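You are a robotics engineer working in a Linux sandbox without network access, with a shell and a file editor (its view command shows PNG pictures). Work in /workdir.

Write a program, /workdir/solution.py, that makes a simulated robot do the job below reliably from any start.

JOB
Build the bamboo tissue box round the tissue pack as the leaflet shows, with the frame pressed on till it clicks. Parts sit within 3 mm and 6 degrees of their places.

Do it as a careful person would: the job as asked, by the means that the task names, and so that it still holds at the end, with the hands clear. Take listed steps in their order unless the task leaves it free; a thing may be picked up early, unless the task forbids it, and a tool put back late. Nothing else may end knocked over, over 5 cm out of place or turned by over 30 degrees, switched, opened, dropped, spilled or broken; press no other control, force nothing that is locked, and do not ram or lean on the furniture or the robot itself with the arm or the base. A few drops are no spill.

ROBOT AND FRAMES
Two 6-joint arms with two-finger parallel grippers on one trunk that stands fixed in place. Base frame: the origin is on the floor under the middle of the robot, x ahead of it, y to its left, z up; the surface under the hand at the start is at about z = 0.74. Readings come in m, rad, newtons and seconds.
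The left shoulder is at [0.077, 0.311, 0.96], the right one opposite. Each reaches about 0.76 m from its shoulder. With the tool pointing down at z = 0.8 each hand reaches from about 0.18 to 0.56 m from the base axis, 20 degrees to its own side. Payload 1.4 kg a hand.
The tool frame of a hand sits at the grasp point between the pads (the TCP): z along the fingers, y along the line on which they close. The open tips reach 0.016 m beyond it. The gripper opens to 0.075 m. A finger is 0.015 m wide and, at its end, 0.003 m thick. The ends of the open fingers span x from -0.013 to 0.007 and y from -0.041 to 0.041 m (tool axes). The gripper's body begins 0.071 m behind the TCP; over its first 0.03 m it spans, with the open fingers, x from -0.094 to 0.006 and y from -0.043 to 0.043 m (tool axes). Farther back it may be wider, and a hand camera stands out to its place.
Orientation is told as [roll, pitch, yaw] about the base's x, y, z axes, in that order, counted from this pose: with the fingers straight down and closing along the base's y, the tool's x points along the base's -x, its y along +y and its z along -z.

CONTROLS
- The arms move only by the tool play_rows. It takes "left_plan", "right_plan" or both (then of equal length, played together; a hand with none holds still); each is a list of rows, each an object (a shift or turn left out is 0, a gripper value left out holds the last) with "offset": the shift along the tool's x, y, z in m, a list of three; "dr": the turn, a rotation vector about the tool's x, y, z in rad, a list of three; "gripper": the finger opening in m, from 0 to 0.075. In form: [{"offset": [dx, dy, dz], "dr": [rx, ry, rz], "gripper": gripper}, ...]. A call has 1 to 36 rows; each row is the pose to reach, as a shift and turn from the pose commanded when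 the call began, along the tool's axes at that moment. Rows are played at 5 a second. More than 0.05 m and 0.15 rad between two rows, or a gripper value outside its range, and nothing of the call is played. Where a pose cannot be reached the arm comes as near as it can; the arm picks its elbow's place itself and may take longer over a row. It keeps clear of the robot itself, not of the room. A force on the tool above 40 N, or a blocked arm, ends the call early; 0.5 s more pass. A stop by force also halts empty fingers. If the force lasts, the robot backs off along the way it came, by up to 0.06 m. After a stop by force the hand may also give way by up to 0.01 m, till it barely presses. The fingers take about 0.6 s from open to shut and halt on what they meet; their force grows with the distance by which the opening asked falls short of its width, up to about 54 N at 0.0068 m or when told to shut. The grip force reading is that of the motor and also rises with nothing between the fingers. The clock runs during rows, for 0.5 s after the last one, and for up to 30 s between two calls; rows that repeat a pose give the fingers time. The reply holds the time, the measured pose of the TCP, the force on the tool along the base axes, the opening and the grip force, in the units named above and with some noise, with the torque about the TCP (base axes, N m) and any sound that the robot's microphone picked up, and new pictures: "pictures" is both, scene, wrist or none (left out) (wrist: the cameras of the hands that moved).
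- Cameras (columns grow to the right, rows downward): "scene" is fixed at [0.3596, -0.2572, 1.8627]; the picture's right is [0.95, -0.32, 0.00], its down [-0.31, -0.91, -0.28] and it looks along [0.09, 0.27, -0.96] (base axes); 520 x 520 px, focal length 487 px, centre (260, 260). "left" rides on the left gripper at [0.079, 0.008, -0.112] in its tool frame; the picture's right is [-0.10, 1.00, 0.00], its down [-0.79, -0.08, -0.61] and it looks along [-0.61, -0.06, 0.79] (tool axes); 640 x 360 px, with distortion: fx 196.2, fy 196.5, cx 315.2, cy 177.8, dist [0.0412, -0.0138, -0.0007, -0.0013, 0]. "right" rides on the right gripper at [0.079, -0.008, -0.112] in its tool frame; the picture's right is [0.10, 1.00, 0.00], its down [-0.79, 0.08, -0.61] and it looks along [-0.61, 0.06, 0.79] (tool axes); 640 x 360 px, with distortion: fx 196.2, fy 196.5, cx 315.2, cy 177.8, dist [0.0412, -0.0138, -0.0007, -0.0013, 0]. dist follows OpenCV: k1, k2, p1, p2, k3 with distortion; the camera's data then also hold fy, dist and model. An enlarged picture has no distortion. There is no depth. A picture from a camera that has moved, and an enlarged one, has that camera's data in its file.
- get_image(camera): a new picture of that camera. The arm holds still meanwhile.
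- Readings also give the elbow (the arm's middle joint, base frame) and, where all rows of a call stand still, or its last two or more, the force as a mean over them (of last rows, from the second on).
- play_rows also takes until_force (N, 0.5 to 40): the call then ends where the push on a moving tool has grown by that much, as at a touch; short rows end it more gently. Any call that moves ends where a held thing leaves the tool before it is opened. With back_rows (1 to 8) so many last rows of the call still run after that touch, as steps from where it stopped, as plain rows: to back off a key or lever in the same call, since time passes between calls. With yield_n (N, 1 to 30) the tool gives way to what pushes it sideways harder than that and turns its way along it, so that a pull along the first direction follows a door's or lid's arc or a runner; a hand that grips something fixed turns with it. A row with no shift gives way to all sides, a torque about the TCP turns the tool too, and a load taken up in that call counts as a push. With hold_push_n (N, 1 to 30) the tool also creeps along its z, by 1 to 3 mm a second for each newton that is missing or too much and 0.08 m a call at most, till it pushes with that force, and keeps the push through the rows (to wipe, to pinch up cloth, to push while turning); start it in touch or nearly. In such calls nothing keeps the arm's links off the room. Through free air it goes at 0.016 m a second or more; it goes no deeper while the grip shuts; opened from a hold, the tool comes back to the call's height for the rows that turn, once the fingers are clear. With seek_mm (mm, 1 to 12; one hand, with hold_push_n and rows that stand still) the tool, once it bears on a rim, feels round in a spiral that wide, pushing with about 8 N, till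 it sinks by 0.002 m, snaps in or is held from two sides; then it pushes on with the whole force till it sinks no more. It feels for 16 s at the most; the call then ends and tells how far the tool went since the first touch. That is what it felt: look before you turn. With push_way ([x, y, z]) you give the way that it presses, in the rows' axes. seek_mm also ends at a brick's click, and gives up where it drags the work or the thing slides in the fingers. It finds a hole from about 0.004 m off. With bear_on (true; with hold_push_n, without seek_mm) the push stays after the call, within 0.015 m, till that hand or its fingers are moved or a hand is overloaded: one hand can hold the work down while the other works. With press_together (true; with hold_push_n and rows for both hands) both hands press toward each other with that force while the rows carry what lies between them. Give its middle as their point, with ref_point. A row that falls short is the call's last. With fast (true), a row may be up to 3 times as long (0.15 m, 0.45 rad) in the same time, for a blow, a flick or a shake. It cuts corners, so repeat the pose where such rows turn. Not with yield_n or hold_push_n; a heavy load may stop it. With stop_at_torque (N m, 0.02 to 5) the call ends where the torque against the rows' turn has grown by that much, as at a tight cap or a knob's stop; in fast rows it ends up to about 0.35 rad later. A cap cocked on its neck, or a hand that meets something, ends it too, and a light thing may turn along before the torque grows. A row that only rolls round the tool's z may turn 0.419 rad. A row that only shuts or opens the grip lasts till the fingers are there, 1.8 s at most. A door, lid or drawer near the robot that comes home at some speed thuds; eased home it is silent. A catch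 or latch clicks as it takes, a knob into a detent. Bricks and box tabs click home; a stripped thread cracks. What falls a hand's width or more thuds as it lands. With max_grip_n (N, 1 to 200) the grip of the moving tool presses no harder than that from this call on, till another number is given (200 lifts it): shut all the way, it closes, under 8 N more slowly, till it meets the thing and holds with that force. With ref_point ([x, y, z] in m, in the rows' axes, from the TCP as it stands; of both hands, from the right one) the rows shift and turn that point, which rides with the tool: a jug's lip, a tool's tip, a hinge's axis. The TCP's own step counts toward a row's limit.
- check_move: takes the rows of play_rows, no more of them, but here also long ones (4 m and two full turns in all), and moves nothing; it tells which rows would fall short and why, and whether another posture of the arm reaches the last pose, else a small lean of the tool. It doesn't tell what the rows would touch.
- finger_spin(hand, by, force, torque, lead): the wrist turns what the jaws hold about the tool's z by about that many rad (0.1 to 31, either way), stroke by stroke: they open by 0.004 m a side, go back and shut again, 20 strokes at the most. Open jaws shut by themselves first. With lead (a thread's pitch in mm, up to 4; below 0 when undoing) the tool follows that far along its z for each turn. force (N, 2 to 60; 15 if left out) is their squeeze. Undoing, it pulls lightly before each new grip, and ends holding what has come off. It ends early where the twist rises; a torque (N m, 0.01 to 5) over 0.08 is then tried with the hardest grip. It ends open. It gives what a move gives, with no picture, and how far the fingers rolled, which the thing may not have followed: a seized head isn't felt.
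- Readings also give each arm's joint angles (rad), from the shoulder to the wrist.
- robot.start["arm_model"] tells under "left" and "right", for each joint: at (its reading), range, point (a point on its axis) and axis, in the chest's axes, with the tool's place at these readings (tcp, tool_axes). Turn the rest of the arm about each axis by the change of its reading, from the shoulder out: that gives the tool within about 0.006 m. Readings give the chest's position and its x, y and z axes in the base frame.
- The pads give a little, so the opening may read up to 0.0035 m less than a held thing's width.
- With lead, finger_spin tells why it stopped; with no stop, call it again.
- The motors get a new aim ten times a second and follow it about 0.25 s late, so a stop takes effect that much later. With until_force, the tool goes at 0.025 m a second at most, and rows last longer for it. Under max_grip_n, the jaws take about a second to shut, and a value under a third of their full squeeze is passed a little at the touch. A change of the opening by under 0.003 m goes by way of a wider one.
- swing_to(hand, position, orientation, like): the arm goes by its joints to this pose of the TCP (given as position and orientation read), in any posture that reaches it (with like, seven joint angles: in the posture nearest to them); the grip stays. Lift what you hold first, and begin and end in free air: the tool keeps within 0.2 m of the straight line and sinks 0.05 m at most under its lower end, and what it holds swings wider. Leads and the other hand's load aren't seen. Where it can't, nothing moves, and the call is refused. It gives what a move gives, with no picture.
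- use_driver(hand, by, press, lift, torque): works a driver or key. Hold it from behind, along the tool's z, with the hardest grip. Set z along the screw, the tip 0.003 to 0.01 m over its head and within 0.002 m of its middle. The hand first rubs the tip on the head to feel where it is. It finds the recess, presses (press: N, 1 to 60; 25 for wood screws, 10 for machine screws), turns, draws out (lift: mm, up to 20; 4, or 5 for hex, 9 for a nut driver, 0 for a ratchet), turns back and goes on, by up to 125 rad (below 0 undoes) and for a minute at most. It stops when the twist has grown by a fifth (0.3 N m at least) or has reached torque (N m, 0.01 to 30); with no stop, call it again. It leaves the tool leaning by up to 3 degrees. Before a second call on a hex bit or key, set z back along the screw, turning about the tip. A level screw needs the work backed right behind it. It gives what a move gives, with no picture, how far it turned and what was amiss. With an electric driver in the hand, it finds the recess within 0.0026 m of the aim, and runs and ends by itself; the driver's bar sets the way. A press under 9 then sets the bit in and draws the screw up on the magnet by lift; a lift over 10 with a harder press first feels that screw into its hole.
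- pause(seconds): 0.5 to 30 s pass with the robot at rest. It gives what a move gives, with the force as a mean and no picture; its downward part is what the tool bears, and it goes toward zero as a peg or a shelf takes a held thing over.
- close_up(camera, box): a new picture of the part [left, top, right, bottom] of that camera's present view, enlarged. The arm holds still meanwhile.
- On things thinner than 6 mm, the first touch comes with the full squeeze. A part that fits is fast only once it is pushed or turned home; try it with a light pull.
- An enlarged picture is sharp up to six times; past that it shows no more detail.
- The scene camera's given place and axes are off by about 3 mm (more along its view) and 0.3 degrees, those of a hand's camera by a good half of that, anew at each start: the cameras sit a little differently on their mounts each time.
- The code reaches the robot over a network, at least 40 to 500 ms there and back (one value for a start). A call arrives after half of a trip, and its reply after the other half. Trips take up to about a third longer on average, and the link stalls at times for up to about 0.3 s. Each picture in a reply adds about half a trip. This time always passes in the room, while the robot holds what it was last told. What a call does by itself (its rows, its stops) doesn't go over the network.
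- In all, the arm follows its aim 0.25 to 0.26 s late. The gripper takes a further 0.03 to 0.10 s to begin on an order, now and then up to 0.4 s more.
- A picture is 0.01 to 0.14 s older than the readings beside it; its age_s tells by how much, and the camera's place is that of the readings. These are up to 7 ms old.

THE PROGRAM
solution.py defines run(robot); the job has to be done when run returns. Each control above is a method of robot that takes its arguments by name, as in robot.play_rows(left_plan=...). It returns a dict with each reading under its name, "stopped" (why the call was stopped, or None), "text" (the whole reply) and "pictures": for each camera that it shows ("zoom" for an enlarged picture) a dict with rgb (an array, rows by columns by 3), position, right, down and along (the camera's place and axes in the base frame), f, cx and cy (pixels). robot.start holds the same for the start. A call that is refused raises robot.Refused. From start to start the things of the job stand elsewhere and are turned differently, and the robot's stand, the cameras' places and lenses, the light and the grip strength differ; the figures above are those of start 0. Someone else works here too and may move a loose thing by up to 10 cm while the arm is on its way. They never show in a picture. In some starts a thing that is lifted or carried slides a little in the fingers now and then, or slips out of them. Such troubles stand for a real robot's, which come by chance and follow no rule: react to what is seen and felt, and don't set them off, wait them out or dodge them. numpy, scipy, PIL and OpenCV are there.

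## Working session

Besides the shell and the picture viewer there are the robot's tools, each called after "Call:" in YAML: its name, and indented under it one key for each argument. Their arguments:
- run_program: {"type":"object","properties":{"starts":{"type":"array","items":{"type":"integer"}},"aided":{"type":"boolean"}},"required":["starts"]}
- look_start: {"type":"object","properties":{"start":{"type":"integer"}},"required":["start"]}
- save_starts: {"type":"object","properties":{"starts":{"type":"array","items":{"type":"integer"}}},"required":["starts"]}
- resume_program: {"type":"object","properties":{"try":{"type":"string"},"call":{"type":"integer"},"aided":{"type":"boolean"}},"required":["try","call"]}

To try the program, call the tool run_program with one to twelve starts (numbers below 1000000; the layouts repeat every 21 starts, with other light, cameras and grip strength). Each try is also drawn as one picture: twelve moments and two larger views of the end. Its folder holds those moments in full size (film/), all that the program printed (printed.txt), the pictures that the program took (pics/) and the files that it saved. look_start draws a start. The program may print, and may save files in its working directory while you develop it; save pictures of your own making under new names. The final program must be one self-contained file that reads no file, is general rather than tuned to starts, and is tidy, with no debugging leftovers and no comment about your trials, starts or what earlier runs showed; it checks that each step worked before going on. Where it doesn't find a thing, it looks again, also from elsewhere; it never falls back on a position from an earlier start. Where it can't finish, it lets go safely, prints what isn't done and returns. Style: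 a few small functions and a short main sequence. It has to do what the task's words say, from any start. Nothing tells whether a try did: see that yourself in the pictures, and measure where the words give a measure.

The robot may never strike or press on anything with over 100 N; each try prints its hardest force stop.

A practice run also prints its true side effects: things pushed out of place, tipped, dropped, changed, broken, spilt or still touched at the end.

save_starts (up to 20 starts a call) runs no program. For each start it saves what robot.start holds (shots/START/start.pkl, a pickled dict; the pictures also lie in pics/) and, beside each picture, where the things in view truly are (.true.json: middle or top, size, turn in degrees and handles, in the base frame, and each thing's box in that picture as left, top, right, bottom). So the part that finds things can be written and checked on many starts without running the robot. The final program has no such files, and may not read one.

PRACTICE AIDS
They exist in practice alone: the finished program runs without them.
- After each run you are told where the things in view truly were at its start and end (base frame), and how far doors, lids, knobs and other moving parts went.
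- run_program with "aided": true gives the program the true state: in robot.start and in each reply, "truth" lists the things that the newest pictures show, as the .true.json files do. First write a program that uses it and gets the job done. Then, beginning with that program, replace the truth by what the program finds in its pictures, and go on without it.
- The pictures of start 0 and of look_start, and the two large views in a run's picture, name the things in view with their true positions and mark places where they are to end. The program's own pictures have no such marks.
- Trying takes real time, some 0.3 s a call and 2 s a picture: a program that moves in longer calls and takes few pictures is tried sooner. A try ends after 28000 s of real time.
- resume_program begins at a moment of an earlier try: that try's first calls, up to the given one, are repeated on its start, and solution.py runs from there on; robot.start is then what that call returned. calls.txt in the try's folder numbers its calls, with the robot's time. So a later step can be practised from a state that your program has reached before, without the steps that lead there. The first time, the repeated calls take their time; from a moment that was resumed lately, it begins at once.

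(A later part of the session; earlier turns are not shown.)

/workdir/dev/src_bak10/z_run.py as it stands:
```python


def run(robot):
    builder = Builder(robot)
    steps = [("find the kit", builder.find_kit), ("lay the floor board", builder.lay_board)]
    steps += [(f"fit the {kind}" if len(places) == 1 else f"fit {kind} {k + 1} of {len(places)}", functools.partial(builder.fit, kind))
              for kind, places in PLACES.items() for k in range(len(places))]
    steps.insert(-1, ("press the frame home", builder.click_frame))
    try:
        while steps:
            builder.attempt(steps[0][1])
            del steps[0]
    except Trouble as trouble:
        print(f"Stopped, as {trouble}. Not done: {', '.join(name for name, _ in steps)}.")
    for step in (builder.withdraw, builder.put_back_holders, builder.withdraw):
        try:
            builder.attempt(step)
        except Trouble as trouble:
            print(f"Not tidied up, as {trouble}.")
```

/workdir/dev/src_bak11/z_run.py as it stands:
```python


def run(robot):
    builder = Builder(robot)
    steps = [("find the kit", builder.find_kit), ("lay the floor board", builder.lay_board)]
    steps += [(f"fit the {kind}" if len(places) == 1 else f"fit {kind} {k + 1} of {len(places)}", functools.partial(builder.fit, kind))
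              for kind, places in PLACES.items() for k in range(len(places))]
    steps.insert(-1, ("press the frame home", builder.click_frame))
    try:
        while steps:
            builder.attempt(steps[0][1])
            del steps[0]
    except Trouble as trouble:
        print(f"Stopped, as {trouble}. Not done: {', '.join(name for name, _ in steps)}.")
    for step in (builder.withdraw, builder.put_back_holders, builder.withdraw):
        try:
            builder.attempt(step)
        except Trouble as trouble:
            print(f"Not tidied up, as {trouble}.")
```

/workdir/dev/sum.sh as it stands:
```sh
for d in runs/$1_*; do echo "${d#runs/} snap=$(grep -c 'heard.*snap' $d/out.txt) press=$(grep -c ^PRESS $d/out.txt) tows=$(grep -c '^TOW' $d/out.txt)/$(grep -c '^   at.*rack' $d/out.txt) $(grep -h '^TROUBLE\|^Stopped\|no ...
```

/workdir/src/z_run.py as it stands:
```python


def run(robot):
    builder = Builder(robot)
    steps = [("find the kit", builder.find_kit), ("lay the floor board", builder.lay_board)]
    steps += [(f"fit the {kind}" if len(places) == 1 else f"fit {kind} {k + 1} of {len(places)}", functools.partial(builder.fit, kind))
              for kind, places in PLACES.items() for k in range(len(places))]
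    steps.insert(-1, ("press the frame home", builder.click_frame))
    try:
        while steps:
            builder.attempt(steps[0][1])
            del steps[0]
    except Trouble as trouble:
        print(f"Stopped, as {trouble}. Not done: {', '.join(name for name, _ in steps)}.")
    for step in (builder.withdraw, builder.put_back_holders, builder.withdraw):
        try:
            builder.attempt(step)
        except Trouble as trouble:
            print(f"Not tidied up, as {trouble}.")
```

Call:
run_program:
  starts: [153,144,154,155,157,159,160,163,164,166,169,171]

```text
start 153: the program ran to its end; ended at 1117 s after 616 calls; force stops 0; side effects: none; picture: runs/033_start153/film.png
truly, at the start (base frame, m): floor board middle [0.368, -0.034, 0.751], turned -152.0 degrees; grooved post middle [0.444, 0.27, 0.794], turned -103.0 degrees; grooved post middle [0.431, 0.217, 0.794], turned -13.0 degrees; grooved post middle [0.419, 0.163, 0.794], turned -13.0 degrees; grooved post middle [0.406, 0.11, 0.794], turned 77.0 degrees; short panel middle [0.412, -0.275, 0.783], turned -76.0 degrees; short panel middle [0.453, -0.265, 0.783], turned -76.0 degrees; long panel middle [0.493, -0.255, 0.783], turned -76.0 degrees; long panel middle [0.534, -0.245, 0.783], turned -76.0 degrees; tissue pack middle [0.645, 0.097, 0.765], turned 43.0 degrees; press plate middle [0.604, 0.245, 0.745], turned -12.0 degrees; slotted lid middle [0.623, -0.041, 0.747], turned -22.0 degrees; box frame middle [0.423, -0.499, 0.746], turned -74.0 degrees; post stand middle [0.425, 0.19, 0.749], turned -103.0 degrees; panel rack middle [0.473, -0.26, 0.75], turned -76.0 degrees
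truly, at the end (base frame, m): floor board middle [0.295, -0.003, 0.751], turned -135.0 degrees; grooved post middle [0.216, -0.013, 0.792], turned 135.0 degrees; grooved post middle [0.306, 0.077, 0.792], turned 44.0 degrees; grooved post middle [0.375, 0.007, 0.792], turned -44.0 degrees; grooved post middle [0.284, -0.083, 0.792], turned -137.0 degrees; short panel middle [0.25, -0.048, 0.793], turned 134.0 degrees; short panel middle [0.34, 0.041, 0.793], turned 135.0 degrees; long panel middle [0.33, -0.039, 0.793], turned 45.0 degrees; long panel middle [0.547, -0.163, 0.755], turned -55.0 degrees; tissue pack middle [0.295, -0.002, 0.781], turned 45.0 degrees; press plate middle [0.294, -0.004, 0.811], turned 45.0 degrees; slotted lid middle [0.623, -0.041, 0.747], turned -22.0 degrees; box frame middle [0.423, -0.499, 0.746], turned -74.0 degrees

start 144: the program ran to its end; ended at 1179 s after 684 calls; force stops 0; side effects: none; picture: runs/033_start144/film.png
truly, at the start (base frame, m): floor board middle [0.46, 0.102, 0.751], turned 74.0 degrees; grooved post middle [0.496, 0.41, 0.794], turned -87.0 degrees; grooved post middle [0.499, 0.355, 0.794], turned 3.0 degrees; grooved post middle [0.502, 0.3, 0.794], turned 3.0 degrees; grooved post middle [0.506, 0.245, 0.794], turned 93.0 degrees; short panel middle [0.452, -0.095, 0.783], turned -90.0 degrees; short panel middle [0.494, -0.095, 0.783], turned -90.0 degrees; long panel middle [0.536, -0.095, 0.783], turned -90.0 degrees; long panel middle [0.578, -0.095, 0.783], turned -90.0 degrees; tissue pack middle [0.683, 0.307, 0.765], turned -19.0 degrees; press plate middle [0.609, 0.494, 0.745], turned 78.0 degrees; slotted lid middle [0.664, 0.147, 0.747], turned 69.0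 degrees; box frame middle [0.582, -0.296, 0.746], turned 143.0 degrees; post stand middle [0.501, 0.327, 0.749], turned -87.0 degrees
truly, at the end (base frame, m): floor board middle [0.304, -0.006, 0.751], turned 45.0 degrees; grooved post middle [0.314, 0.075, 0.795], turned 135.0 degrees; grooved post middle [0.294, -0.086, 0.792], turned -136.0 degrees; grooved post middle [0.225, -0.016, 0.792], turned 135.0 degrees; grooved post middle [0.385, 0.005, 0.792], turned -45.0 degrees; short panel middle [0.259, -0.05, 0.793], turned 135.0 degrees; short panel middle [0.348, 0.041, 0.793], turned 135.0 degrees; long panel middle [0.34, -0.04, 0.793], turned -135.0 degrees; long panel middle [0.564, -0.124, 0.762], turned -100.0 degrees; tissue pack middle [0.305, -0.005, 0.781], turned -135.0 degrees; press plate middle [0.304, -0.005, 0.811], turned -135.0 degrees; slotted lid middle [0.664, 0.147, 0.747], turned 69.0 degrees; box frame middle [0.582, -0.296, 0.746], turned 143.0 degrees

start 154: the program ran to its end; ended at 1197 s after 616 calls; force stops 0; side effects: none; picture: runs/033_start154/film.png
truly, at the start (base frame, m): floor board middle [0.396, 0.004, 0.751], turned -155.0 degrees; grooved post middle [0.444, 0.332, 0.794], turned -75.0 degrees; grooved post middle [0.458, 0.279, 0.794], turned 15.0 degrees; grooved post middle [0.473, 0.226, 0.794], turned 15.0 degrees; grooved post middle [0.487, 0.173, 0.794], turned 105.0 degrees; short panel middle [0.457, -0.237, 0.783], turned -70.0 degrees; short panel middle [0.496, -0.222, 0.783], turned -70.0 degrees; long panel middle [0.536, -0.208, 0.783], turned -70.0 degrees; long panel middle [0.575, -0.193, 0.783], turned -70.0 degrees; tissue pack middle [0.604, -0.031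, 0.765], turned 96.0 degrees; press plate middle [0.72, 0.333, 0.745], turned -80.0 degrees; slotted lid middle [0.755, 0.088, 0.747], turned -57.0 degrees; box frame middle [0.753, -0.174, 0.746], turned 88.0 degrees; post stand middle [0.466, 0.252, 0.749], turned -75.0 degrees; panel rack middle [0.516, -0.215, 0.75], turned -70.0 degrees
truly, at the end (base frame, m): floor board middle [0.297, -0.003, 0.751], turned -134.0 degrees; grooved post middle [0.288, -0.083, 0.792], turned -134.0 degrees; grooved post middle [0.307, 0.077, 0.792], turned 46.0 degrees; grooved post middle [0.218, -0.014, 0.792], turned 136.0 degrees; grooved post middle [0.377, 0.009, 0.792], turned -45.0 degrees; short panel middle [0.253, -0.048, 0.793], turned 136.0 degrees; short panel middle [0.342, 0.043, 0.793], turned 136.0 degrees; long panel middle [0.333, -0.037, 0.793], turned 46.0 degrees; long panel middle [0.561, -0.174, 0.762], turned -74.0 degrees; tissue pack middle [0.297, -0.002, 0.781], turned 46.0 degrees; press plate middle [0.297, -0.003, 0.811], turned 46.0 degrees; slotted lid middle [0.663, 0.057, 0.747], turned -44.0 degrees; box frame middle [0.753, -0.174, 0.746], turned 88.0 degrees

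start 155: the program ran to its end; ended at 1015 s after 572 calls; force stops 0; side effects: none; picture: runs/033_start155/film.png
truly, at the start (base frame, m): floor board middle [0.734, 0.1, 0.751], turned 27.0 degrees; grooved post middle [0.496, 0.303, 0.794], turned -97.0 degrees; grooved post middle [0.49, 0.248, 0.794], turned -7.0 degrees; grooved post middle [0.483, 0.193, 0.794], turned -7.0 degrees; grooved post middle [0.476, 0.139, 0.794], turned 83.0 degrees; short panel middle [0.492, -0.158, 0.783], turned -110.0 degrees; short panel middle [0.531, -0.172, 0.783], turned -110.0 degrees; long panel middle [0.571, -0.187, 0.783], turned -110.0 degrees; long panel middle [0.61, -0.201, 0.783], turned -110.0 degrees; tissue pack middle [0.576, 0.363, 0.765], turned -95.0 degrees; press plate middle [0.374, -0.01, 0.745], turned 161.0 degrees; slotted lid middle [0.751, -0.166, 0.747], turned -26.0 degrees; box frame middle [0.449, -0.389, 0.746], turned -109.0 degrees; post stand middle [0.486, 0.221, 0.749], turned -97.0 degrees; panel rack middle [0.551, -0.179, 0.75], turned -110.0 degrees
truly, at the end (base frame, m): floor board middle [0.299, -0.003, 0.751], turned -135.0 degrees; grooved post middle [0.379, 0.008, 0.792], turned -45.0 degrees; grooved post middle [0.219, -0.014, 0.792], turned 136.0 degrees; grooved post middle [0.289, -0.083, 0.792], turned -135.0 degrees; grooved post middle [0.309, 0.077, 0.792], turned 45.0 degrees; short panel middle [0.345, 0.043, 0.793], turned -44.0 degrees; short panel middle [0.254, -0.047, 0.793], turned -44.0 degrees; long panel middle [0.263, 0.032, 0.793], turned -135.0 degrees; long panel middle [0.546, -0.178, 0.762], turned -110.0 degrees; tissue pack middle [0.297, -0.003, 0.781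], turned 45.0 degrees; press plate middle [0.299, -0.003, 0.811], turned -135.0 degrees; slotted lid middle [0.751, -0.166, 0.747], turned -26.0 degrees; box frame middle [0.449, -0.389, 0.746], turned -109.0 degrees

start 157: the program ran to its end; ended at 405 s after 250 calls; force stops 0; side effects: none; picture: runs/033_start157/film.png
truly, at the start (base frame, m): floor board middle [0.36, 0.062, 0.751], turned -177.0 degrees; grooved post middle [0.37, 0.327, 0.794], turned -65.0 degrees; grooved post middle [0.393, 0.277, 0.794], turned 25.0 degrees; grooved post middle [0.416, 0.227, 0.794], turned 25.0 degrees; grooved post middle [0.439, 0.177, 0.794], turned 115.0 degrees; short panel middle [0.452, -0.095, 0.783], turned -90.0 degrees; short panel middle [0.494, -0.095, 0.783], turned -90.0 degrees; long panel middle [0.536, -0.095, 0.783], turned -90.0 degrees; long panel middle [0.578, -0.095, 0.783], turned -90.0 degrees; tissue pack middle [0.6, 0.29, 0.765], turned -84.0 degrees; press plate middle [0.643, 0.446, 0.745], turned 46.0 degrees; slotted lid middle [0.552, 0.065, 0.747], turned -105.0 degrees; box frame middle [0.486, -0.278, 0.746], turned 83.0 degrees; post stand middle [0.405, 0.252, 0.749], turned -65.0 degrees
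truly, at the end (base frame, m): floor board middle [0.301, 0.006, 0.751], turned -135.0 degrees; grooved post middle [0.29, -0.074, 0.792], turned -136.0 degrees; grooved post middle [0.38, 0.016, 0.792], turned -45.0 degrees; grooved post middle [0.365, 0.227, 0.75], turned 30.0 degrees; grooved post middle [0.439, 0.177, 0.794], turned 115.0 degrees; short panel middle [0.452, -0.095, 0.783], turned -90.0 degrees; short panel middle [0.494, -0.095, 0.783], turned -90.0 degrees; long panel middle [0.536, -0.095, 0.783], turned -90.0 degrees; long panel middle [0.578, -0.095, 0.783], turned -90.0 degrees; tissue pack middle [0.301, 0.005, 0.781], turned 45.0 degrees; press plate middle [0.643, 0.446, 0.745], turned 46.0 degrees; slotted lid middle [0.552, 0.065, 0.747], turned -105.0 degrees; box frame middle [0.486, -0.278, 0.746], turned 83.0 degrees

start 159: the program ran to its end; ended at 269 s after 146 calls; force stops 0; side effects: none; picture: runs/033_start159/film.png
truly, at the start (base frame, m): floor board middle [0.322, -0.024, 0.751], turned 163.0 degrees; grooved post middle [0.49, 0.313, 0.794], turned -75.0 degrees; grooved post middle [0.504, 0.26, 0.794], turned 15.0 degrees; grooved post middle [0.518, 0.206, 0.794], turned 15.0 degrees; grooved post middle [0.532, 0.153, 0.794], turned 105.0 degrees; short panel middle [0.488, -0.199, 0.783], turned -88.0 degrees; short panel middle [0.53, -0.197, 0.783], turned -88.0 degrees; long panel middle [0.572, -0.195, 0.783], turned -88.0 degrees; long panel middle [0.614, -0.194, 0.783], turned -88.0 degrees; tissue pack middle [0.665, 0.329, 0.765], turned 145.0 degrees; press plate middle [0.503, 0.452, 0.745], turned 81.0 degrees; slotted lid middle [0.621, 0.013, 0.747], turned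 -101.0 degrees; box frame middle [0.614, -0.364, 0.746], turned -84.0 degrees; panel rack middle [0.551, -0.196, 0.75], turned -88.0 degrees; post stand middle [0.511, 0.233, 0.749], turned -75.0 degrees
truly, at the end (base frame, m): floor board middle [0.306, 0.0, 0.751], turned -135.0 degrees; grooved post middle [0.488, 0.287, 0.804], turned -79.0 degrees; grooved post middle [0.504, 0.26, 0.794], turned 15.0 degrees; grooved post middle [0.518, 0.206, 0.794], turned 15.0 degrees; grooved post middle [0.532, 0.153, 0.794], turned 105.0 degrees; short panel middle [0.488, -0.199, 0.783], turned -88.0 degrees; short panel middle [0.53, -0.197, 0.783], turned -88.0 degrees; long panel middle [0.572, -0.195, 0.783], turned -88.0 degrees; long panel middle [0.614, -0.194, 0.783], turned -88.0 degrees; tissue pack middle [0.306, 0.0, 0.781], turned 45.0 degrees; press plate middle [0.503, 0.452, 0.745], turned 81.0 degrees; slotted lid middle [0.621, 0.013, 0.747], turned -101.0 degrees; box frame middle [0.614, -0.364, 0.746], turned -84.0 degrees

start 160: the program ran to its end; ended at 249 s after 134 calls; force stops 0; side effects: none; picture: runs/033_start160/film.png
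truly, at the start (base frame, m): floor board middle [0.468, -0.092, 0.751], turned 14.0 degrees; grooved post middle [0.456, 0.193, 0.794], turned -58.0 degrees; grooved post middle [0.485, 0.146, 0.794], turned 32.0 degrees; grooved post middle [0.514, 0.099, 0.794], turned 32.0 degrees; grooved post middle [0.542, 0.052, 0.794], turned 122.0 degrees; short panel middle [0.435, -0.258, 0.783], turned -87.0 degrees; short panel middle [0.477, -0.255, 0.783], turned -87.0 degrees; long panel middle [0.519, -0.253, 0.783], turned -87.0 degrees; long panel middle [0.561, -0.251, 0.783], turned -87.0 degrees; tissue pack middle [0.383, 0.368, 0.765], turned 2.0 degrees; press plate middle [0.724, 0.08, 0.745], turned -92.0 degrees; slotted lid middle [0.71, 0.363, 0.747], turned -59.0 degrees; box frame middle [0.57, -0.418, 0.746], turned -15.0 degrees; panel rack middle [0.498, -0.254, 0.75], turned -87.0 degrees; post stand middle [0.499, 0.123, 0.749], turned -58.0 degrees
truly, at the end (base frame, m): floor board middle [0.305, -0.001, 0.751], turned 45.0 degrees; grooved post middle [0.544, 0.172, 0.75], turned -140.0 degrees; grooved post middle [0.485, 0.146, 0.794], turned 31.0 degrees; grooved post middle [0.514, 0.099, 0.794], turned 32.0 degrees; grooved post middle [0.542, 0.052, 0.794], turned 122.0 degrees; short panel middle [0.435, -0.258, 0.783], turned -87.0 degrees; short panel middle [0.477, -0.255, 0.783], turned -87.0 degrees; long panel middle [0.519, -0.253, 0.783], turned -87.0 degrees; long panel middle [0.561, -0.251, 0.783], turned -87.0 degrees; tissue pack middle [0.305, -0.001, 0.781], turned 45.0 degrees; press plate middle [0.724, 0.08, 0.745], turned -92.0 degrees; slotted lid middle [0.71, 0.363, 0.747], turned -59.0 degrees; box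 frame middle [0.57, -0.418, 0.746], turned -15.0 degrees

start 163: the program ran to its end; ended at 658 s after 401 calls; force stops 0; side effects: none; picture: runs/033_start163/film.png
truly, at the start (base frame, m): floor board middle [0.581, 0.128, 0.751], turned 157.0 degrees; grooved post middle [0.463, 0.452, 0.794], turned -99.0 degrees; grooved post middle [0.455, 0.398, 0.794], turned -9.0 degrees; grooved post middle [0.447, 0.344, 0.794], turned -9.0 degrees; grooved post middle [0.439, 0.289, 0.794], turned 81.0 degrees; short panel middle [0.463, -0.08, 0.783], turned -91.0 degrees; short panel middle [0.505, -0.081, 0.783], turned -91.0 degrees; long panel middle [0.547, -0.081, 0.783], turned -91.0 degrees; long panel middle [0.589, -0.082, 0.783], turned -91.0 degrees; tissue pack middle [0.415, 0.186, 0.765], turned -85.0 degrees; press plate middle [0.711, 0.362, 0.745], turned 24.0 degrees; slotted lid middle [0.76, 0.052, 0.747], turned 97.0 degrees; box frame middle [0.567, -0.287, 0.746], turned 94.0 degrees; post stand middle [0.451, 0.371, 0.749], turned -99.0 degrees; panel rack middle [0.526, -0.081, 0.75], turned -91.0 degrees
truly, at the end (base frame, m): floor board middle [0.3, -0.005, 0.751], turned -135.0 degrees; grooved post middle [0.463, 0.452, 0.794], turned -99.0 degrees; grooved post middle [0.447, 0.329, 0.804], turned 0.0 degrees; grooved post middle [0.38, 0.006, 0.792], turned -45.0 degrees; grooved post middle [0.29, -0.085, 0.792], turned -135.0 degrees; short panel middle [0.463, -0.08, 0.783], turned -91.0 degrees; short panel middle [0.505, -0.081, 0.783], turned -91.0 degrees; long panel middle [0.547, -0.081, 0.783], turned -91.0 degrees; long panel middle [0.589, -0.082, 0.783], turned -91.0 degrees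; tissue pack middle [0.3, -0.005, 0.781], turned 46.0 degrees; press plate middle [0.711, 0.362, 0.745], turned 24.0 degrees; slotted lid middle [0.665, 0.07, 0.747], turned 89.0 degrees; box frame middle [0.567, -0.287, 0.746], turned 94.0 degrees

start 164: the program ran to its end; ended at 1222 s after 729 calls; force stops 0; side effects: none; picture: runs/033_start164/film.png
truly, at the start (base frame, m): floor board middle [0.619, -0.023, 0.751], turned 118.0 degrees; grooved post middle [0.457, 0.354, 0.794], turned -110.0 degrees; grooved post middle [0.439, 0.302, 0.794], turned -20.0 degrees; grooved post middle [0.42, 0.25, 0.794], turned -20.0 degrees; grooved post middle [0.402, 0.198, 0.794], turned 70.0 degrees; short panel middle [0.451, -0.218, 0.783], turned -94.0 degrees; short panel middle [0.492, -0.221, 0.783], turned -94.0 degrees; long panel middle [0.534, -0.224, 0.783], turned -94.0 degrees; long panel middle [0.576, -0.228, 0.783], turned -94.0 degrees; tissue pack middle [0.565, 0.184, 0.765], turned 135.0 degrees; press plate middle [0.678, 0.44, 0.745], turned -180.0 degrees; slotted lid middle [0.71, 0.16, 0.747], turned 93.0 degrees; box frame middle [0.477, -0.422, 0.746], turned 19.0 degrees; post stand middle [0.429, 0.276, 0.749], turned -110.0 degrees; panel rack middle [0.513, -0.223, 0.75], turned -94.0 degrees
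truly, at the end (base frame, m): floor board middle [0.298, 0.003, 0.751], turned -135.0 degrees; grooved post middle [0.218, -0.007, 0.792], turned 134.0 degrees; grooved post middle [0.343, 0.119, 0.755], turned -134.0 degrees; grooved post middle [0.415, 0.05, 0.755], turned -45.0 degrees; grooved post middle [0.288, -0.076, 0.792], turned -135.0 degrees; short panel middle [0.253, -0.042, 0.793], turned 135.0 degrees; short panel middle [0.379, 0.085, 0.755], turned 137.0 degrees; long panel middle [0.38, 0.103, 0.765], turned 7.0 degrees; long panel middle [0.545, -0.209, 0.762], turned -86.0 degrees; tissue pack middle [0.298, 0.003, 0.781], turned 45.0 degrees; press plate middle [0.3, 0.004, 0.811], turned 42.0 degrees; slotted lid middle [0.71, 0.16, 0.747], turned 93.0 degrees; box frame middle [0.477, -0.422, 0.746], turned 19.0 degrees

start 166: the program ran to its end; ended at 472 s after 284 calls; force stops 0; side effects: none; picture: runs/033_start166/film.png
truly, at the start (base frame, m): floor board middle [0.613, 0.123, 0.751], turned 107.0 degrees; grooved post middle [0.472, 0.428, 0.794], turned -87.0 degrees; grooved post middle [0.475, 0.373, 0.794], turned 3.0 degrees; grooved post middle [0.478, 0.318, 0.794], turned 3.0 degrees; grooved post middle [0.482, 0.263, 0.794], turned 93.0 degrees; short panel middle [0.47, -0.078, 0.783], turned -93.0 degrees; short panel middle [0.512, -0.08, 0.783], turned -93.0 degrees; long panel middle [0.554, -0.083, 0.783], turned -93.0 degrees; long panel middle [0.596, -0.085, 0.783], turned -93.0 degrees; tissue pack middle [0.455, 0.154, 0.765], turned -134.0 degrees; press plate middle [0.342, 0.485, 0.745], turned -37.0 degrees; slotted lid middle [0.631, 0.405, 0.747], turned 112.0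 degrees; box frame middle [0.44, -0.299, 0.746], turned 38.0 degrees; panel rack middle [0.533, -0.082, 0.75], turned -93.0 degrees; post stand middle [0.477, 0.345, 0.749], turned -87.0 degrees
truly, at the end (base frame, m): floor board middle [0.294, 0.001, 0.751], turned -135.0 degrees; grooved post middle [0.482, 0.394, 0.804], turned -89.0 degrees; grooved post middle [0.475, 0.373, 0.794], turned 3.0 degrees; grooved post middle [0.478, 0.318, 0.794], turned 3.0 degrees; grooved post middle [0.482, 0.263, 0.794], turned 93.0 degrees; short panel middle [0.47, -0.078, 0.783], turned -93.0 degrees; short panel middle [0.512, -0.08, 0.783], turned -93.0 degrees; long panel middle [0.554, -0.083, 0.783], turned -93.0 degrees; long panel middle [0.596, -0.085, 0.783], turned -93.0 degrees; tissue pack middle [0.295, 0.001, 0.781], turned -135.0 degrees; press plate middle [0.342, 0.485, 0.745], turned -37.0 degrees; slotted lid middle [0.631, 0.405, 0.747], turned 112.0 degrees; box frame middle [0.44, -0.299, 0.746], turned 38.0 degrees

start 169: the program ran to its end; ended at 1866 s after 907 calls; force stops 0; side effects: none; picture: runs/033_start169/film.png
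truly, at the start (base frame, m): floor board middle [0.604, -0.033, 0.751], turned 111.0 degrees; grooved post middle [0.478, 0.292, 0.794], turned -102.0 degrees; grooved post middle [0.466, 0.238, 0.794], turned -12.0 degrees; grooved post middle [0.455, 0.184, 0.794], turned -12.0 degrees; grooved post middle [0.443, 0.13, 0.794], turned 78.0 degrees; short panel middle [0.412, -0.225, 0.783], turned -88.0 degrees; short panel middle [0.454, -0.224, 0.783], turned -88.0 degrees; long panel middle [0.496, -0.222, 0.783], turned -88.0 degrees; long panel middle [0.538, -0.22, 0.783], turned -88.0 degrees; tissue pack middle [0.737, -0.093, 0.765], turned 89.0 degrees; press plate middle [0.749, 0.349, 0.745], turned -169.0 degrees; slotted lid middle [0.708, 0.226, 0.747], turned 93.0 degrees; box frame middle [0.583, -0.405, 0.746], turned -85.0 degrees; post stand middle [0.461, 0.211, 0.749], turned -102.0 degrees; panel rack middle [0.475, -0.223, 0.75], turned -88.0 degrees
truly, at the end (base frame, m): floor board middle [0.301, 0.0, 0.751], turned -135.0 degrees; grooved post middle [0.221, -0.01, 0.792], turned 134.0 degrees; grooved post middle [0.312, 0.08, 0.792], turned 45.0 degrees; grooved post middle [0.381, 0.011, 0.792], turned -45.0 degrees; grooved post middle [0.29, -0.079, 0.792], turned -135.0 degrees; short panel middle [0.256, -0.045, 0.793], turned 135.0 degrees; short panel middle [0.347, 0.045, 0.793], turned 135.0 degrees; long panel middle [0.336, -0.034, 0.793], turned 45.0 degrees; long panel middle [0.266, 0.035, 0.793], turned -135.0 degrees; tissue pack middle [0.301, 0.001, 0.781], turned 45.0 degrees; press plate middle [0.3, 0.0, 0.811], turned -135.0 degrees; slotted lid middle [0.301, 0.001, 0.844], turned -135.0 degrees;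 box frame middle [0.301, 0.0, 0.837], turned -135.0 degrees

start 171: the program ran to its end; ended at 1522 s after 851 calls; force stops 0; side effects: none; picture: runs/033_start171/film.png
truly, at the start (base frame, m): floor board middle [0.401, 0.035, 0.751], turned 2.0 degrees; grooved post middle [0.443, 0.337, 0.794], turned -124.0 degrees; grooved post middle [0.413, 0.291, 0.794], turned -34.0 degrees; grooved post middle [0.382, 0.245, 0.794], turned -34.0 degrees; grooved post middle [0.352, 0.199, 0.794], turned 56.0 degrees; short panel middle [0.476, -0.187, 0.783], turned -98.0 degrees; short panel middle [0.517, -0.193, 0.783], turned -98.0 degrees; long panel middle [0.559, -0.199, 0.783], turned -98.0 degrees; long panel middle [0.6, -0.205, 0.783], turned -98.0 degrees; tissue pack middle [0.615, 0.457, 0.765], turned 98.0 degrees; press plate middle [0.586, 0.324, 0.745], turned 4.0 degrees; slotted lid middle [0.694, 0.028, 0.747], turned -40.0 degrees; box frame middle [0.527, -0.429, 0.746], turned 5.0 degrees; post stand middle [0.397, 0.268, 0.749], turned -124.0 degrees; panel rack middle [0.538, -0.196, 0.75], turned -98.0 degrees
truly, at the end (base frame, m): floor board middle [0.306, 0.004, 0.751], turned 46.0 degrees; grooved post middle [0.226, -0.007, 0.792], turned 135.0 degrees; grooved post middle [0.315, 0.084, 0.792], turned 46.0 degrees; grooved post middle [0.385, 0.015, 0.792], turned -45.0 degrees; grooved post middle [0.295, -0.076, 0.792], turned -134.0 degrees; short panel middle [0.26, -0.041, 0.793], turned 136.0 degrees; short panel middle [0.351, 0.049, 0.793], turned 136.0 degrees; long panel middle [0.34, -0.03, 0.793], turned -134.0 degrees; long panel middle [0.368, -0.183, 0.755], turned -14.0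 degrees; tissue pack middle [0.305, 0.003, 0.781], turned 45.0 degrees; press plate middle [0.306, 0.004, 0.811], turned 45.0 degrees; slotted lid middle [0.598, 0.075, 0.747], turned -46.0 degrees; box frame middle [0.527, -0.429, 0.746], turned 5.0 degrees
```

```bash
cd /workdir && wc -l src/*.py && cat build.sh && bash dev/sum.sh 033 | cut -c1-300
```

```text
   134 src/a_kin.py
   223 src/b_shapes.py
   262 src/c_vision.py
   348 src/d_bench.py
   335 src/e_arm.py
   252 src/f_plan.py
   252 src/g_steps.py
   251 src/h_build.py
    19 src/z_run.py
  2076 total
#!/bin/bash
# usage: build.sh [experiment]
cd /workdir; cat src/[a-y]_*.py ${1:-src/z_run.py} dev/dbg.py > solution.py; python3 -m py_compile solution.py
033_start144 snap=0 press=0 tows=2/3  1 the post slipped out; 1 the post faces another way; 1 the post slipped out; 1 the post faces another way; 1 the post slipped out; 1 the post faces another way; 1 the long slipped out; 4 the long is not where it was; 1 as the long is not where it was. Not done:
033_start153 snap=0 press=0 tows=0/0  1 the post slipped out; 1 the post has been moved; 1 the post faces another way; 1 the post slipped out; 1 the long slipped out; 4 the long is not where it was; 1 as the long is not where it was. Not done: fit long;
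033_start154 snap=0 press=0 tows=2/2  2 the post slipped out; 1 the long slipped out; 4 the fingers did not close on the long; 1 as the fingers did not close on the long. Not done:;
033_start155 snap=0 press=0 tows=0/0  1 the board is not where it was; 2 the post slipped out; 1 the long slipped out; 4 the long is not where it was; 1 as the long is not where it was. Not done: fit long;
033_start157 snap=0 press=0 tows=0/0  2 the post slipped out; 4 the post has fallen over and cannot be set up; 1 as the post has fallen over and cannot be set up. N;
033_start159 snap=0 press=0 tows=0/0  1 the post slipped out; 4 the post has fallen over and cannot be set up; 1 as the post has fallen over and cannot be set up. N;
033_start160 snap=0 press=0 tows=0/0  1 the post slipped out; 4 the post has fallen over and cannot be set up; 1 as the post has fallen over and cannot be set up. N;
033_start163 snap=0 press=0 tows=0/0  1 the post slipped out; 1 the post faces another way; 1 the post slipped out; 4 the post is not where it was; 1 as the post is not where it was. Not done: fit post;
033_start164 snap=0 press=0 tows=0/0  2 the post slipped out; 2 the post is not where it was; 1 the long slipped out; 2 the fingers did not close on the long; 1 the long is not where it was; 1 the fingers did not close on the long; 1 the long does not sit in its place; 1 the long has been moved; 1 a
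033_start166 snap=0 press=0 tows=0/0  1 the post slipped out; 4 no hand can get at the post; 1 as no hand can get at the post. Not done: fit post ;
033_start169 snap=1 press=0 tows=0/0  1 the pack slipped out; 1 the pack is not where it was; 1 the post slipped out; 1 the post faces another way; 2 the post does not go in; 2 the post slipped out; 1 the long slipped out;
033_start171 snap=0 press=0 tows=5/11  1 the pack slipped out; 1 the post slipped out; 1 the post faces another way; 1 the post slipped out; 1 the long slipped out; 4 the long is not where it was; 1 as the long is not where it was. Not done: fit long; 4 the fingers met something above the rack; 1 ed
```

```bash
cd /workdir && cat src/h_build.py src/z_run.py
```

```text
# ---------------------------------------------------------------- the leaflet's steps

# For each kind of part, in the leaflet's order: its places on the board, each with the poses that fill it.
PLACES = {
    "pack": [[flat(0, 0, 0.016, k * math.pi) for k in (0, 1)]],
    "post": [[flat(x / 1000, y / 1000, 0.016, k * math.pi / 2)] for k, (x, y) in enumerate(CORNERS)],
    "plate": [[flat(0, 0, 0.066, k * math.pi) for k in (0, 1)]],
    "short": [[flat(x, 0, 0.016, k * math.pi / 2) for k in (1, 3)] for x in (-0.064, 0.064)],
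    "long": [[flat(0, y, 0.016, k * math.pi) for k in (0, 1)] for y in (-0.049, 0.049)],
    "frame": [[flat(0, 0, 0.091, k * math.pi) for k in (0, 1)]],
    "lid": [[flat(0, 0, 0.097, k * math.pi) for k in (0, 1)]],
}
RAILS = ((0, 0.0495), (0, -0.0495), (0.0645, 0), (-0.0645, 0))
LOOKOUTS = ((0.28, -0.05), (0.42, 0.1), (0.54, 0.4))


class Builder:
    def __init__(self, robot):
        self.robot, self.bench, self.overhead = robot, Bench(), Overhead(robot)
        self.arms = [Arm(robot, self.bench, hand) for hand in SIDE]
        self.planner = Planner(self.bench, self.arms)
        self.homes = {}

    @property
    def board(self):
        return self.bench.all("board")[0]

    @property
    def loads(self):
        return [arm.load for arm in self.arms if arm.load]

    def use(self, arm):
        for other in self.arms:
            if other is not arm and not other.parked:
                other.park()
        return arm

    def cameras(self):
        """The cameras in the order in which they are tried, each once the arms are placed for it."""
        for place in ("back", "aside"):
            for arm in self.arms:
                arm.park(place)
            yield self.overhead
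        for arm, (x, tilt) in itertools.product([arm for arm in self.arms if not arm.load], LOOKOUTS):
            self.calibrate(arm)
            self.use(arm).travel(above(arm, tool_at((x, 0.22 * SIDE[arm.hand], TABLE), tilt=tilt), 0.24))
            yield arm

    def find_fallen(self, body):
        """Looks for a fallen part where it is thought to be, in the seats that it may have dropped into, then anywhere."""
        others, quarters = self.bench.without(body), range(4 if body.kind == "post" else 1)
        seats = [turned(at, k) for at in self.open_places(body.kind) for k in quarters]
        guesses = ([body.pose], seats, self.planner.spots(body) if body.kind in HOLDERS else [])
        return any(find_at(self.overhead, body, poses, others) for poses in guesses if poses) or find_anywhere(self.overhead, body, others)

    def take_stock(self):
        fallen = [body for body in self.bench.bodies if body.fallen]
        missing = [kind for kind in LOOSE if not any(body.base or body in self.loads + fallen for body in self.bench.all(kind))]
        for camera in self.cameras():
            missing = self.bench.survey(camera, missing)
            if camera is self.overhead:
                fallen = [body for body in fallen if not self.find_fallen(body)]
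                missing += [body.kind for body in fallen if body.kind in LOOSE]
                fallen = [body for body in fallen if body.kind not in LOOSE]
            print("SURVEY missing", missing, [body.kind for body in fallen])  # DEBUG
            if not missing and not (fallen and camera is self.overhead):
                return
        unknown = [kind for kind in missing if not self.bench.all(kind)]
        if unknown:
            raise Trouble("not found: " + ", ".join(unknown))

    def calibrate(self, arm):
        if len(arm.shots) < 3:
            self.use(arm).calibrate()

    def find_kit(self):
        if not self.bench.bodies:
            self.take_stock()
        for arm in self.arms:
            self.calibrate(arm)

    def put_aside(self, move):
        body = self.use(move.arm).load
        if body.kind in HOLDERS and upright(move.place):
            seat(move.arm, move.place, self.bench.all(HOLDERS[body.kind])[0])
        else:
            set_down(move.arm, move.place)

    def take(self, body, move):
        if self.use(move.arm).load is not body:
            pick(body, move)

    def slide(self, holder, shifts):
        """Tows a stand or a rack by the first of these shifts that an arm can manage; tells whether there was one."""
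        move = self.planner.tow(holder, shifts)
        if move:
            print("TOW", holder.kind, move.arm.hand, mm(gap_between(move.place, holder.pose))[:2])  # DEBUG
            self.homes.setdefault(holder, holder.pose)
            self.use(move.arm)
            tow(holder, move)
        return move is not None

    def draw_near(self, body):
        """Drags a part that is out of reach, or tows its holder."""
        if body.base and self.slide(body.base, self.planner.nearer(body)):
            return
        pull = None if body.kind in HOLDERS else self.planner.pull(body)
        if pull is None:
            raise Trouble(f"no hand can get at the {body.kind}")
        print("PULL", pull.arm.hand, pull.stroke * 1000, round(math.acos(min(1, -pull.tool[2, 2])), 2))  # DEBUG
        self.use(pull.arm)
        drag(body, pull)

    def rake(self, arm, body):
        """Draws a part nearer with the post that an arm holds, if that arm can."""
        pull = self.planner.pull(body, arm)
        print("RAKE", body.kind, pull and (pull.stroke * 1000, round(math.acos(min(1, -pull.tool[2, 2])), 2)))  # DEBUG
        if pull:
            drag(body, pull)

    def stand_up(self, body):
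        move = self.planner.stand_up(body) if body.kind == "post" else None
        if move is None:
            raise Trouble(f"the {body.kind} has fallen over and cannot be set up")
        print("STANDUP", move.arm.hand, round(float(move.cost), 2), upright(move.place), round(float((body.pose @ move.grasp.tool)[2, 2]), 2))  # DEBUG
        self.take(body, move)
        self.put_aside(move)

    def fetch(self, body, places):
        """Gets a part into a hand, held so that it can go to one of the places."""
        for _ in range(12):
            if body not in self.loads and not upright(body.pose):
                self.stand_up(body)
                continue
            takes = self.planner.holds(body)
            move = self.planner.carry(body, places(), takes)
            if move and body in self.loads:
                return move
            easy, racked = move and move.cost < EASY, body.base and body.kind in PANELS
            if racked and not easy and self.slide(body.base, self.planner.handier(body, places())):
                continue
            staged = None if easy or move and racked else self.planner.stage(body, places(), 0.5 * move.cost if move else 2 * EASY, takes)
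            print("PLAN", body.kind, *[m and (m.arm.hand, round(float(m.cost), 2), m.grasp.tool[:3, 3] * 1000, round(math.acos(min(1, -m.grasp.tool[2, 2])), 2)) for m in (move, staged)])  # DEBUG
            if staged or move:
                self.take(body, staged or move)
                if staged:
                    self.put_aside(staged)
            elif takes and takes[0].cost < EASY:
                break
            else:
                self.draw_near(body)
        raise Trouble(f"no grasp brings the {body.kind} to its place")

    def clear_site(self):
        self.planner.choose_site()
        for body in self.bench.all("pack", "plate", "frame", "lid"):
            if body in self.loads or body.fallen and body.pose[2, 3] > TABLE + 0.005 or self.planner.on_site(body):
                places = [self.planner.site @ at for at in PLACES[body.kind][0]]
                move = self.planner.stage(body, places, EASY, self.planner.holds(body))
                if move is None:
                    raise Trouble(f"no spot is free for the {body.kind}")
                print("CLEAR", body.kind, move.place[:2, 3])  # DEBUG
                self.take(body, move)
                self.put_aside(move)

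    def lay_board(self):
        if self.board not in self.loads:
            self.clear_site()
        self.put_aside(self.fetch(self.board, lambda: [turned(self.planner.site, k) for k in (0, 2)]))

    def open_places(self, kind):
        filled = [inv(self.board.pose) @ body.pose for body in self.bench.all(kind) if body.base is self.board]
        return [self.board.pose @ at for place in PLACES.get(kind, ()) for at in place
                if all(norm(at[:3, 3] - other[:3, 3]) > 0.02 for other in filled)]

    def ease(self, body):
        move = self.planner.carry(body, self.open_places(body.kind), self.planner.holds(body))
        return -math.inf if body in self.loads or not body.base else move.cost if move else math.inf

    def fell_home(self, body):
        """Whether a fallen part has dropped into one of its places, as seen from near."""
        at = min(self.open_places(body.kind), key=lambda at: norm(gap_between(body.pose, at) / SETTLED))
        takes, place = self.planner.holds(body), inv(self.board.pose) @ at
        if takes and norm(gap_between(body.pose, at) / SETTLED) < 8:
            hover(self.use(takes[0].arm), body, takes[0].grasp.tool, takes[0].grasp.gap)
            print("HOME?", body.kind, mm(gap_between(body.pose, self.board.pose @ place)))  # DEBUG
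            if in_place(body, self.board.pose @ place):
                body.pose, body.base, body.fallen = self.board.pose @ place, self.board, False
        return body.base is self.board

    def fit(self, kind):
        """Fits one more part of a kind, the easiest one."""
        print("=====", kind)  # DEBUG
        body = min((body for body in self.bench.all(kind) if body.base is not self.board), key=self.ease)
        if body.fallen and self.fell_home(body):
            return
        move = self.fetch(body, lambda: self.open_places(kind))
        for part in self.bench.all("plate", "frame", "lid") if kind == "post" else ():
            if self.planner.remote(part):
                self.rake(self.use(move.arm), part)
        move.arm.heard = ""
        seat(self.use(move.arm), move.place, self.board)

    def click_frame(self):
        """Presses on the frame's rails in turn unless it has been heard to click."""
        frame = self.bench.all("frame")[0]
        place = min(PLACES["frame"][0], key=lambda at: norm(gap_between(self.board.pose @ at, frame.pose)))
        for x, y in RAILS + ((None, None),):
            if any(sound in arm.heard for arm in self.arms for sound in ("snap", "click")):
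                break
            if x is None:
                print("The frame has been pressed all round, but no click was heard.")
                break
            holds = [on_tips(np.array([x, y, 0.012]), tool_at((0, 0, 0), k * math.pi / 2)) for k in range(4)]
            arm, hold = max(itertools.product(self.arms, holds), key=lambda pair: pair[0].room(frame.pose @ pair[1]))
            print("PRESS", x, y)  # DEBUG
            press(self.use(arm), frame, hold)
        frame.pose = self.board.pose @ place

    def put_back_holders(self):
        for holder, home in 3 * list(self.homes.items()):
            shift = home[:3, 3] - holder.pose[:3, 3]
            if norm(shift) > 0.02 and not self.slide(holder, (shift * share for share in (1, 0.9, 0.8, 0.7, 0.6))):
                raise Trouble(f"the {holder.kind} cannot be pushed back")

    def attempt(self, step):
        """Does a step; after trouble it takes stock and tries again."""
        troubles = []
        while len(troubles) < 7 and not any(troubles.count(trouble) > 3 for trouble in troubles):
            try:
                if troubles:
                    self.take_stock()
                return step()
            except (Trouble, self.robot.Refused) as trouble:
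                print("TROUBLE", trouble)  # DEBUG
                troubles.append(str(trouble))
        raise Trouble(troubles[-1])

    def withdraw(self):
        """Puts down what is still in a hand and takes both hands clear."""
        for body in self.loads:
            takes = self.planner.holds(body)
            move = next(filter(None, (self.planner.carry(body, [spot], takes) for spot in self.planner.spots(body))), None)
            with contextlib.suppress(Trouble):
                if move:
                    self.put_aside(move)
            if body in self.loads:
                let_go(takes[0].arm)
        self.use(None)


def run(robot):
    builder = Builder(robot)
    steps = [("find the kit", builder.find_kit), ("lay the floor board", builder.lay_board)]
    steps += [(f"fit the {kind}" if len(places) == 1 else f"fit {kind} {k + 1} of {len(places)}", functools.partial(builder.fit, kind))
              for kind, places in PLACES.items() for k in range(len(places))]
    steps.insert(-1, ("press the frame home", builder.click_frame))
    try:
        while steps:
            builder.attempt(steps[0][1])
            del steps[0]
    except Trouble as trouble:
        print(f"Stopped, as {trouble}. Not done: {', '.join(name for name, _ in steps)}.")
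    for step in (builder.withdraw, builder.put_back_holders, builder.withdraw):
        try:
            builder.attempt(step)
        except Trouble as trouble:
            print(f"Not tidied up, as {trouble}.")
```

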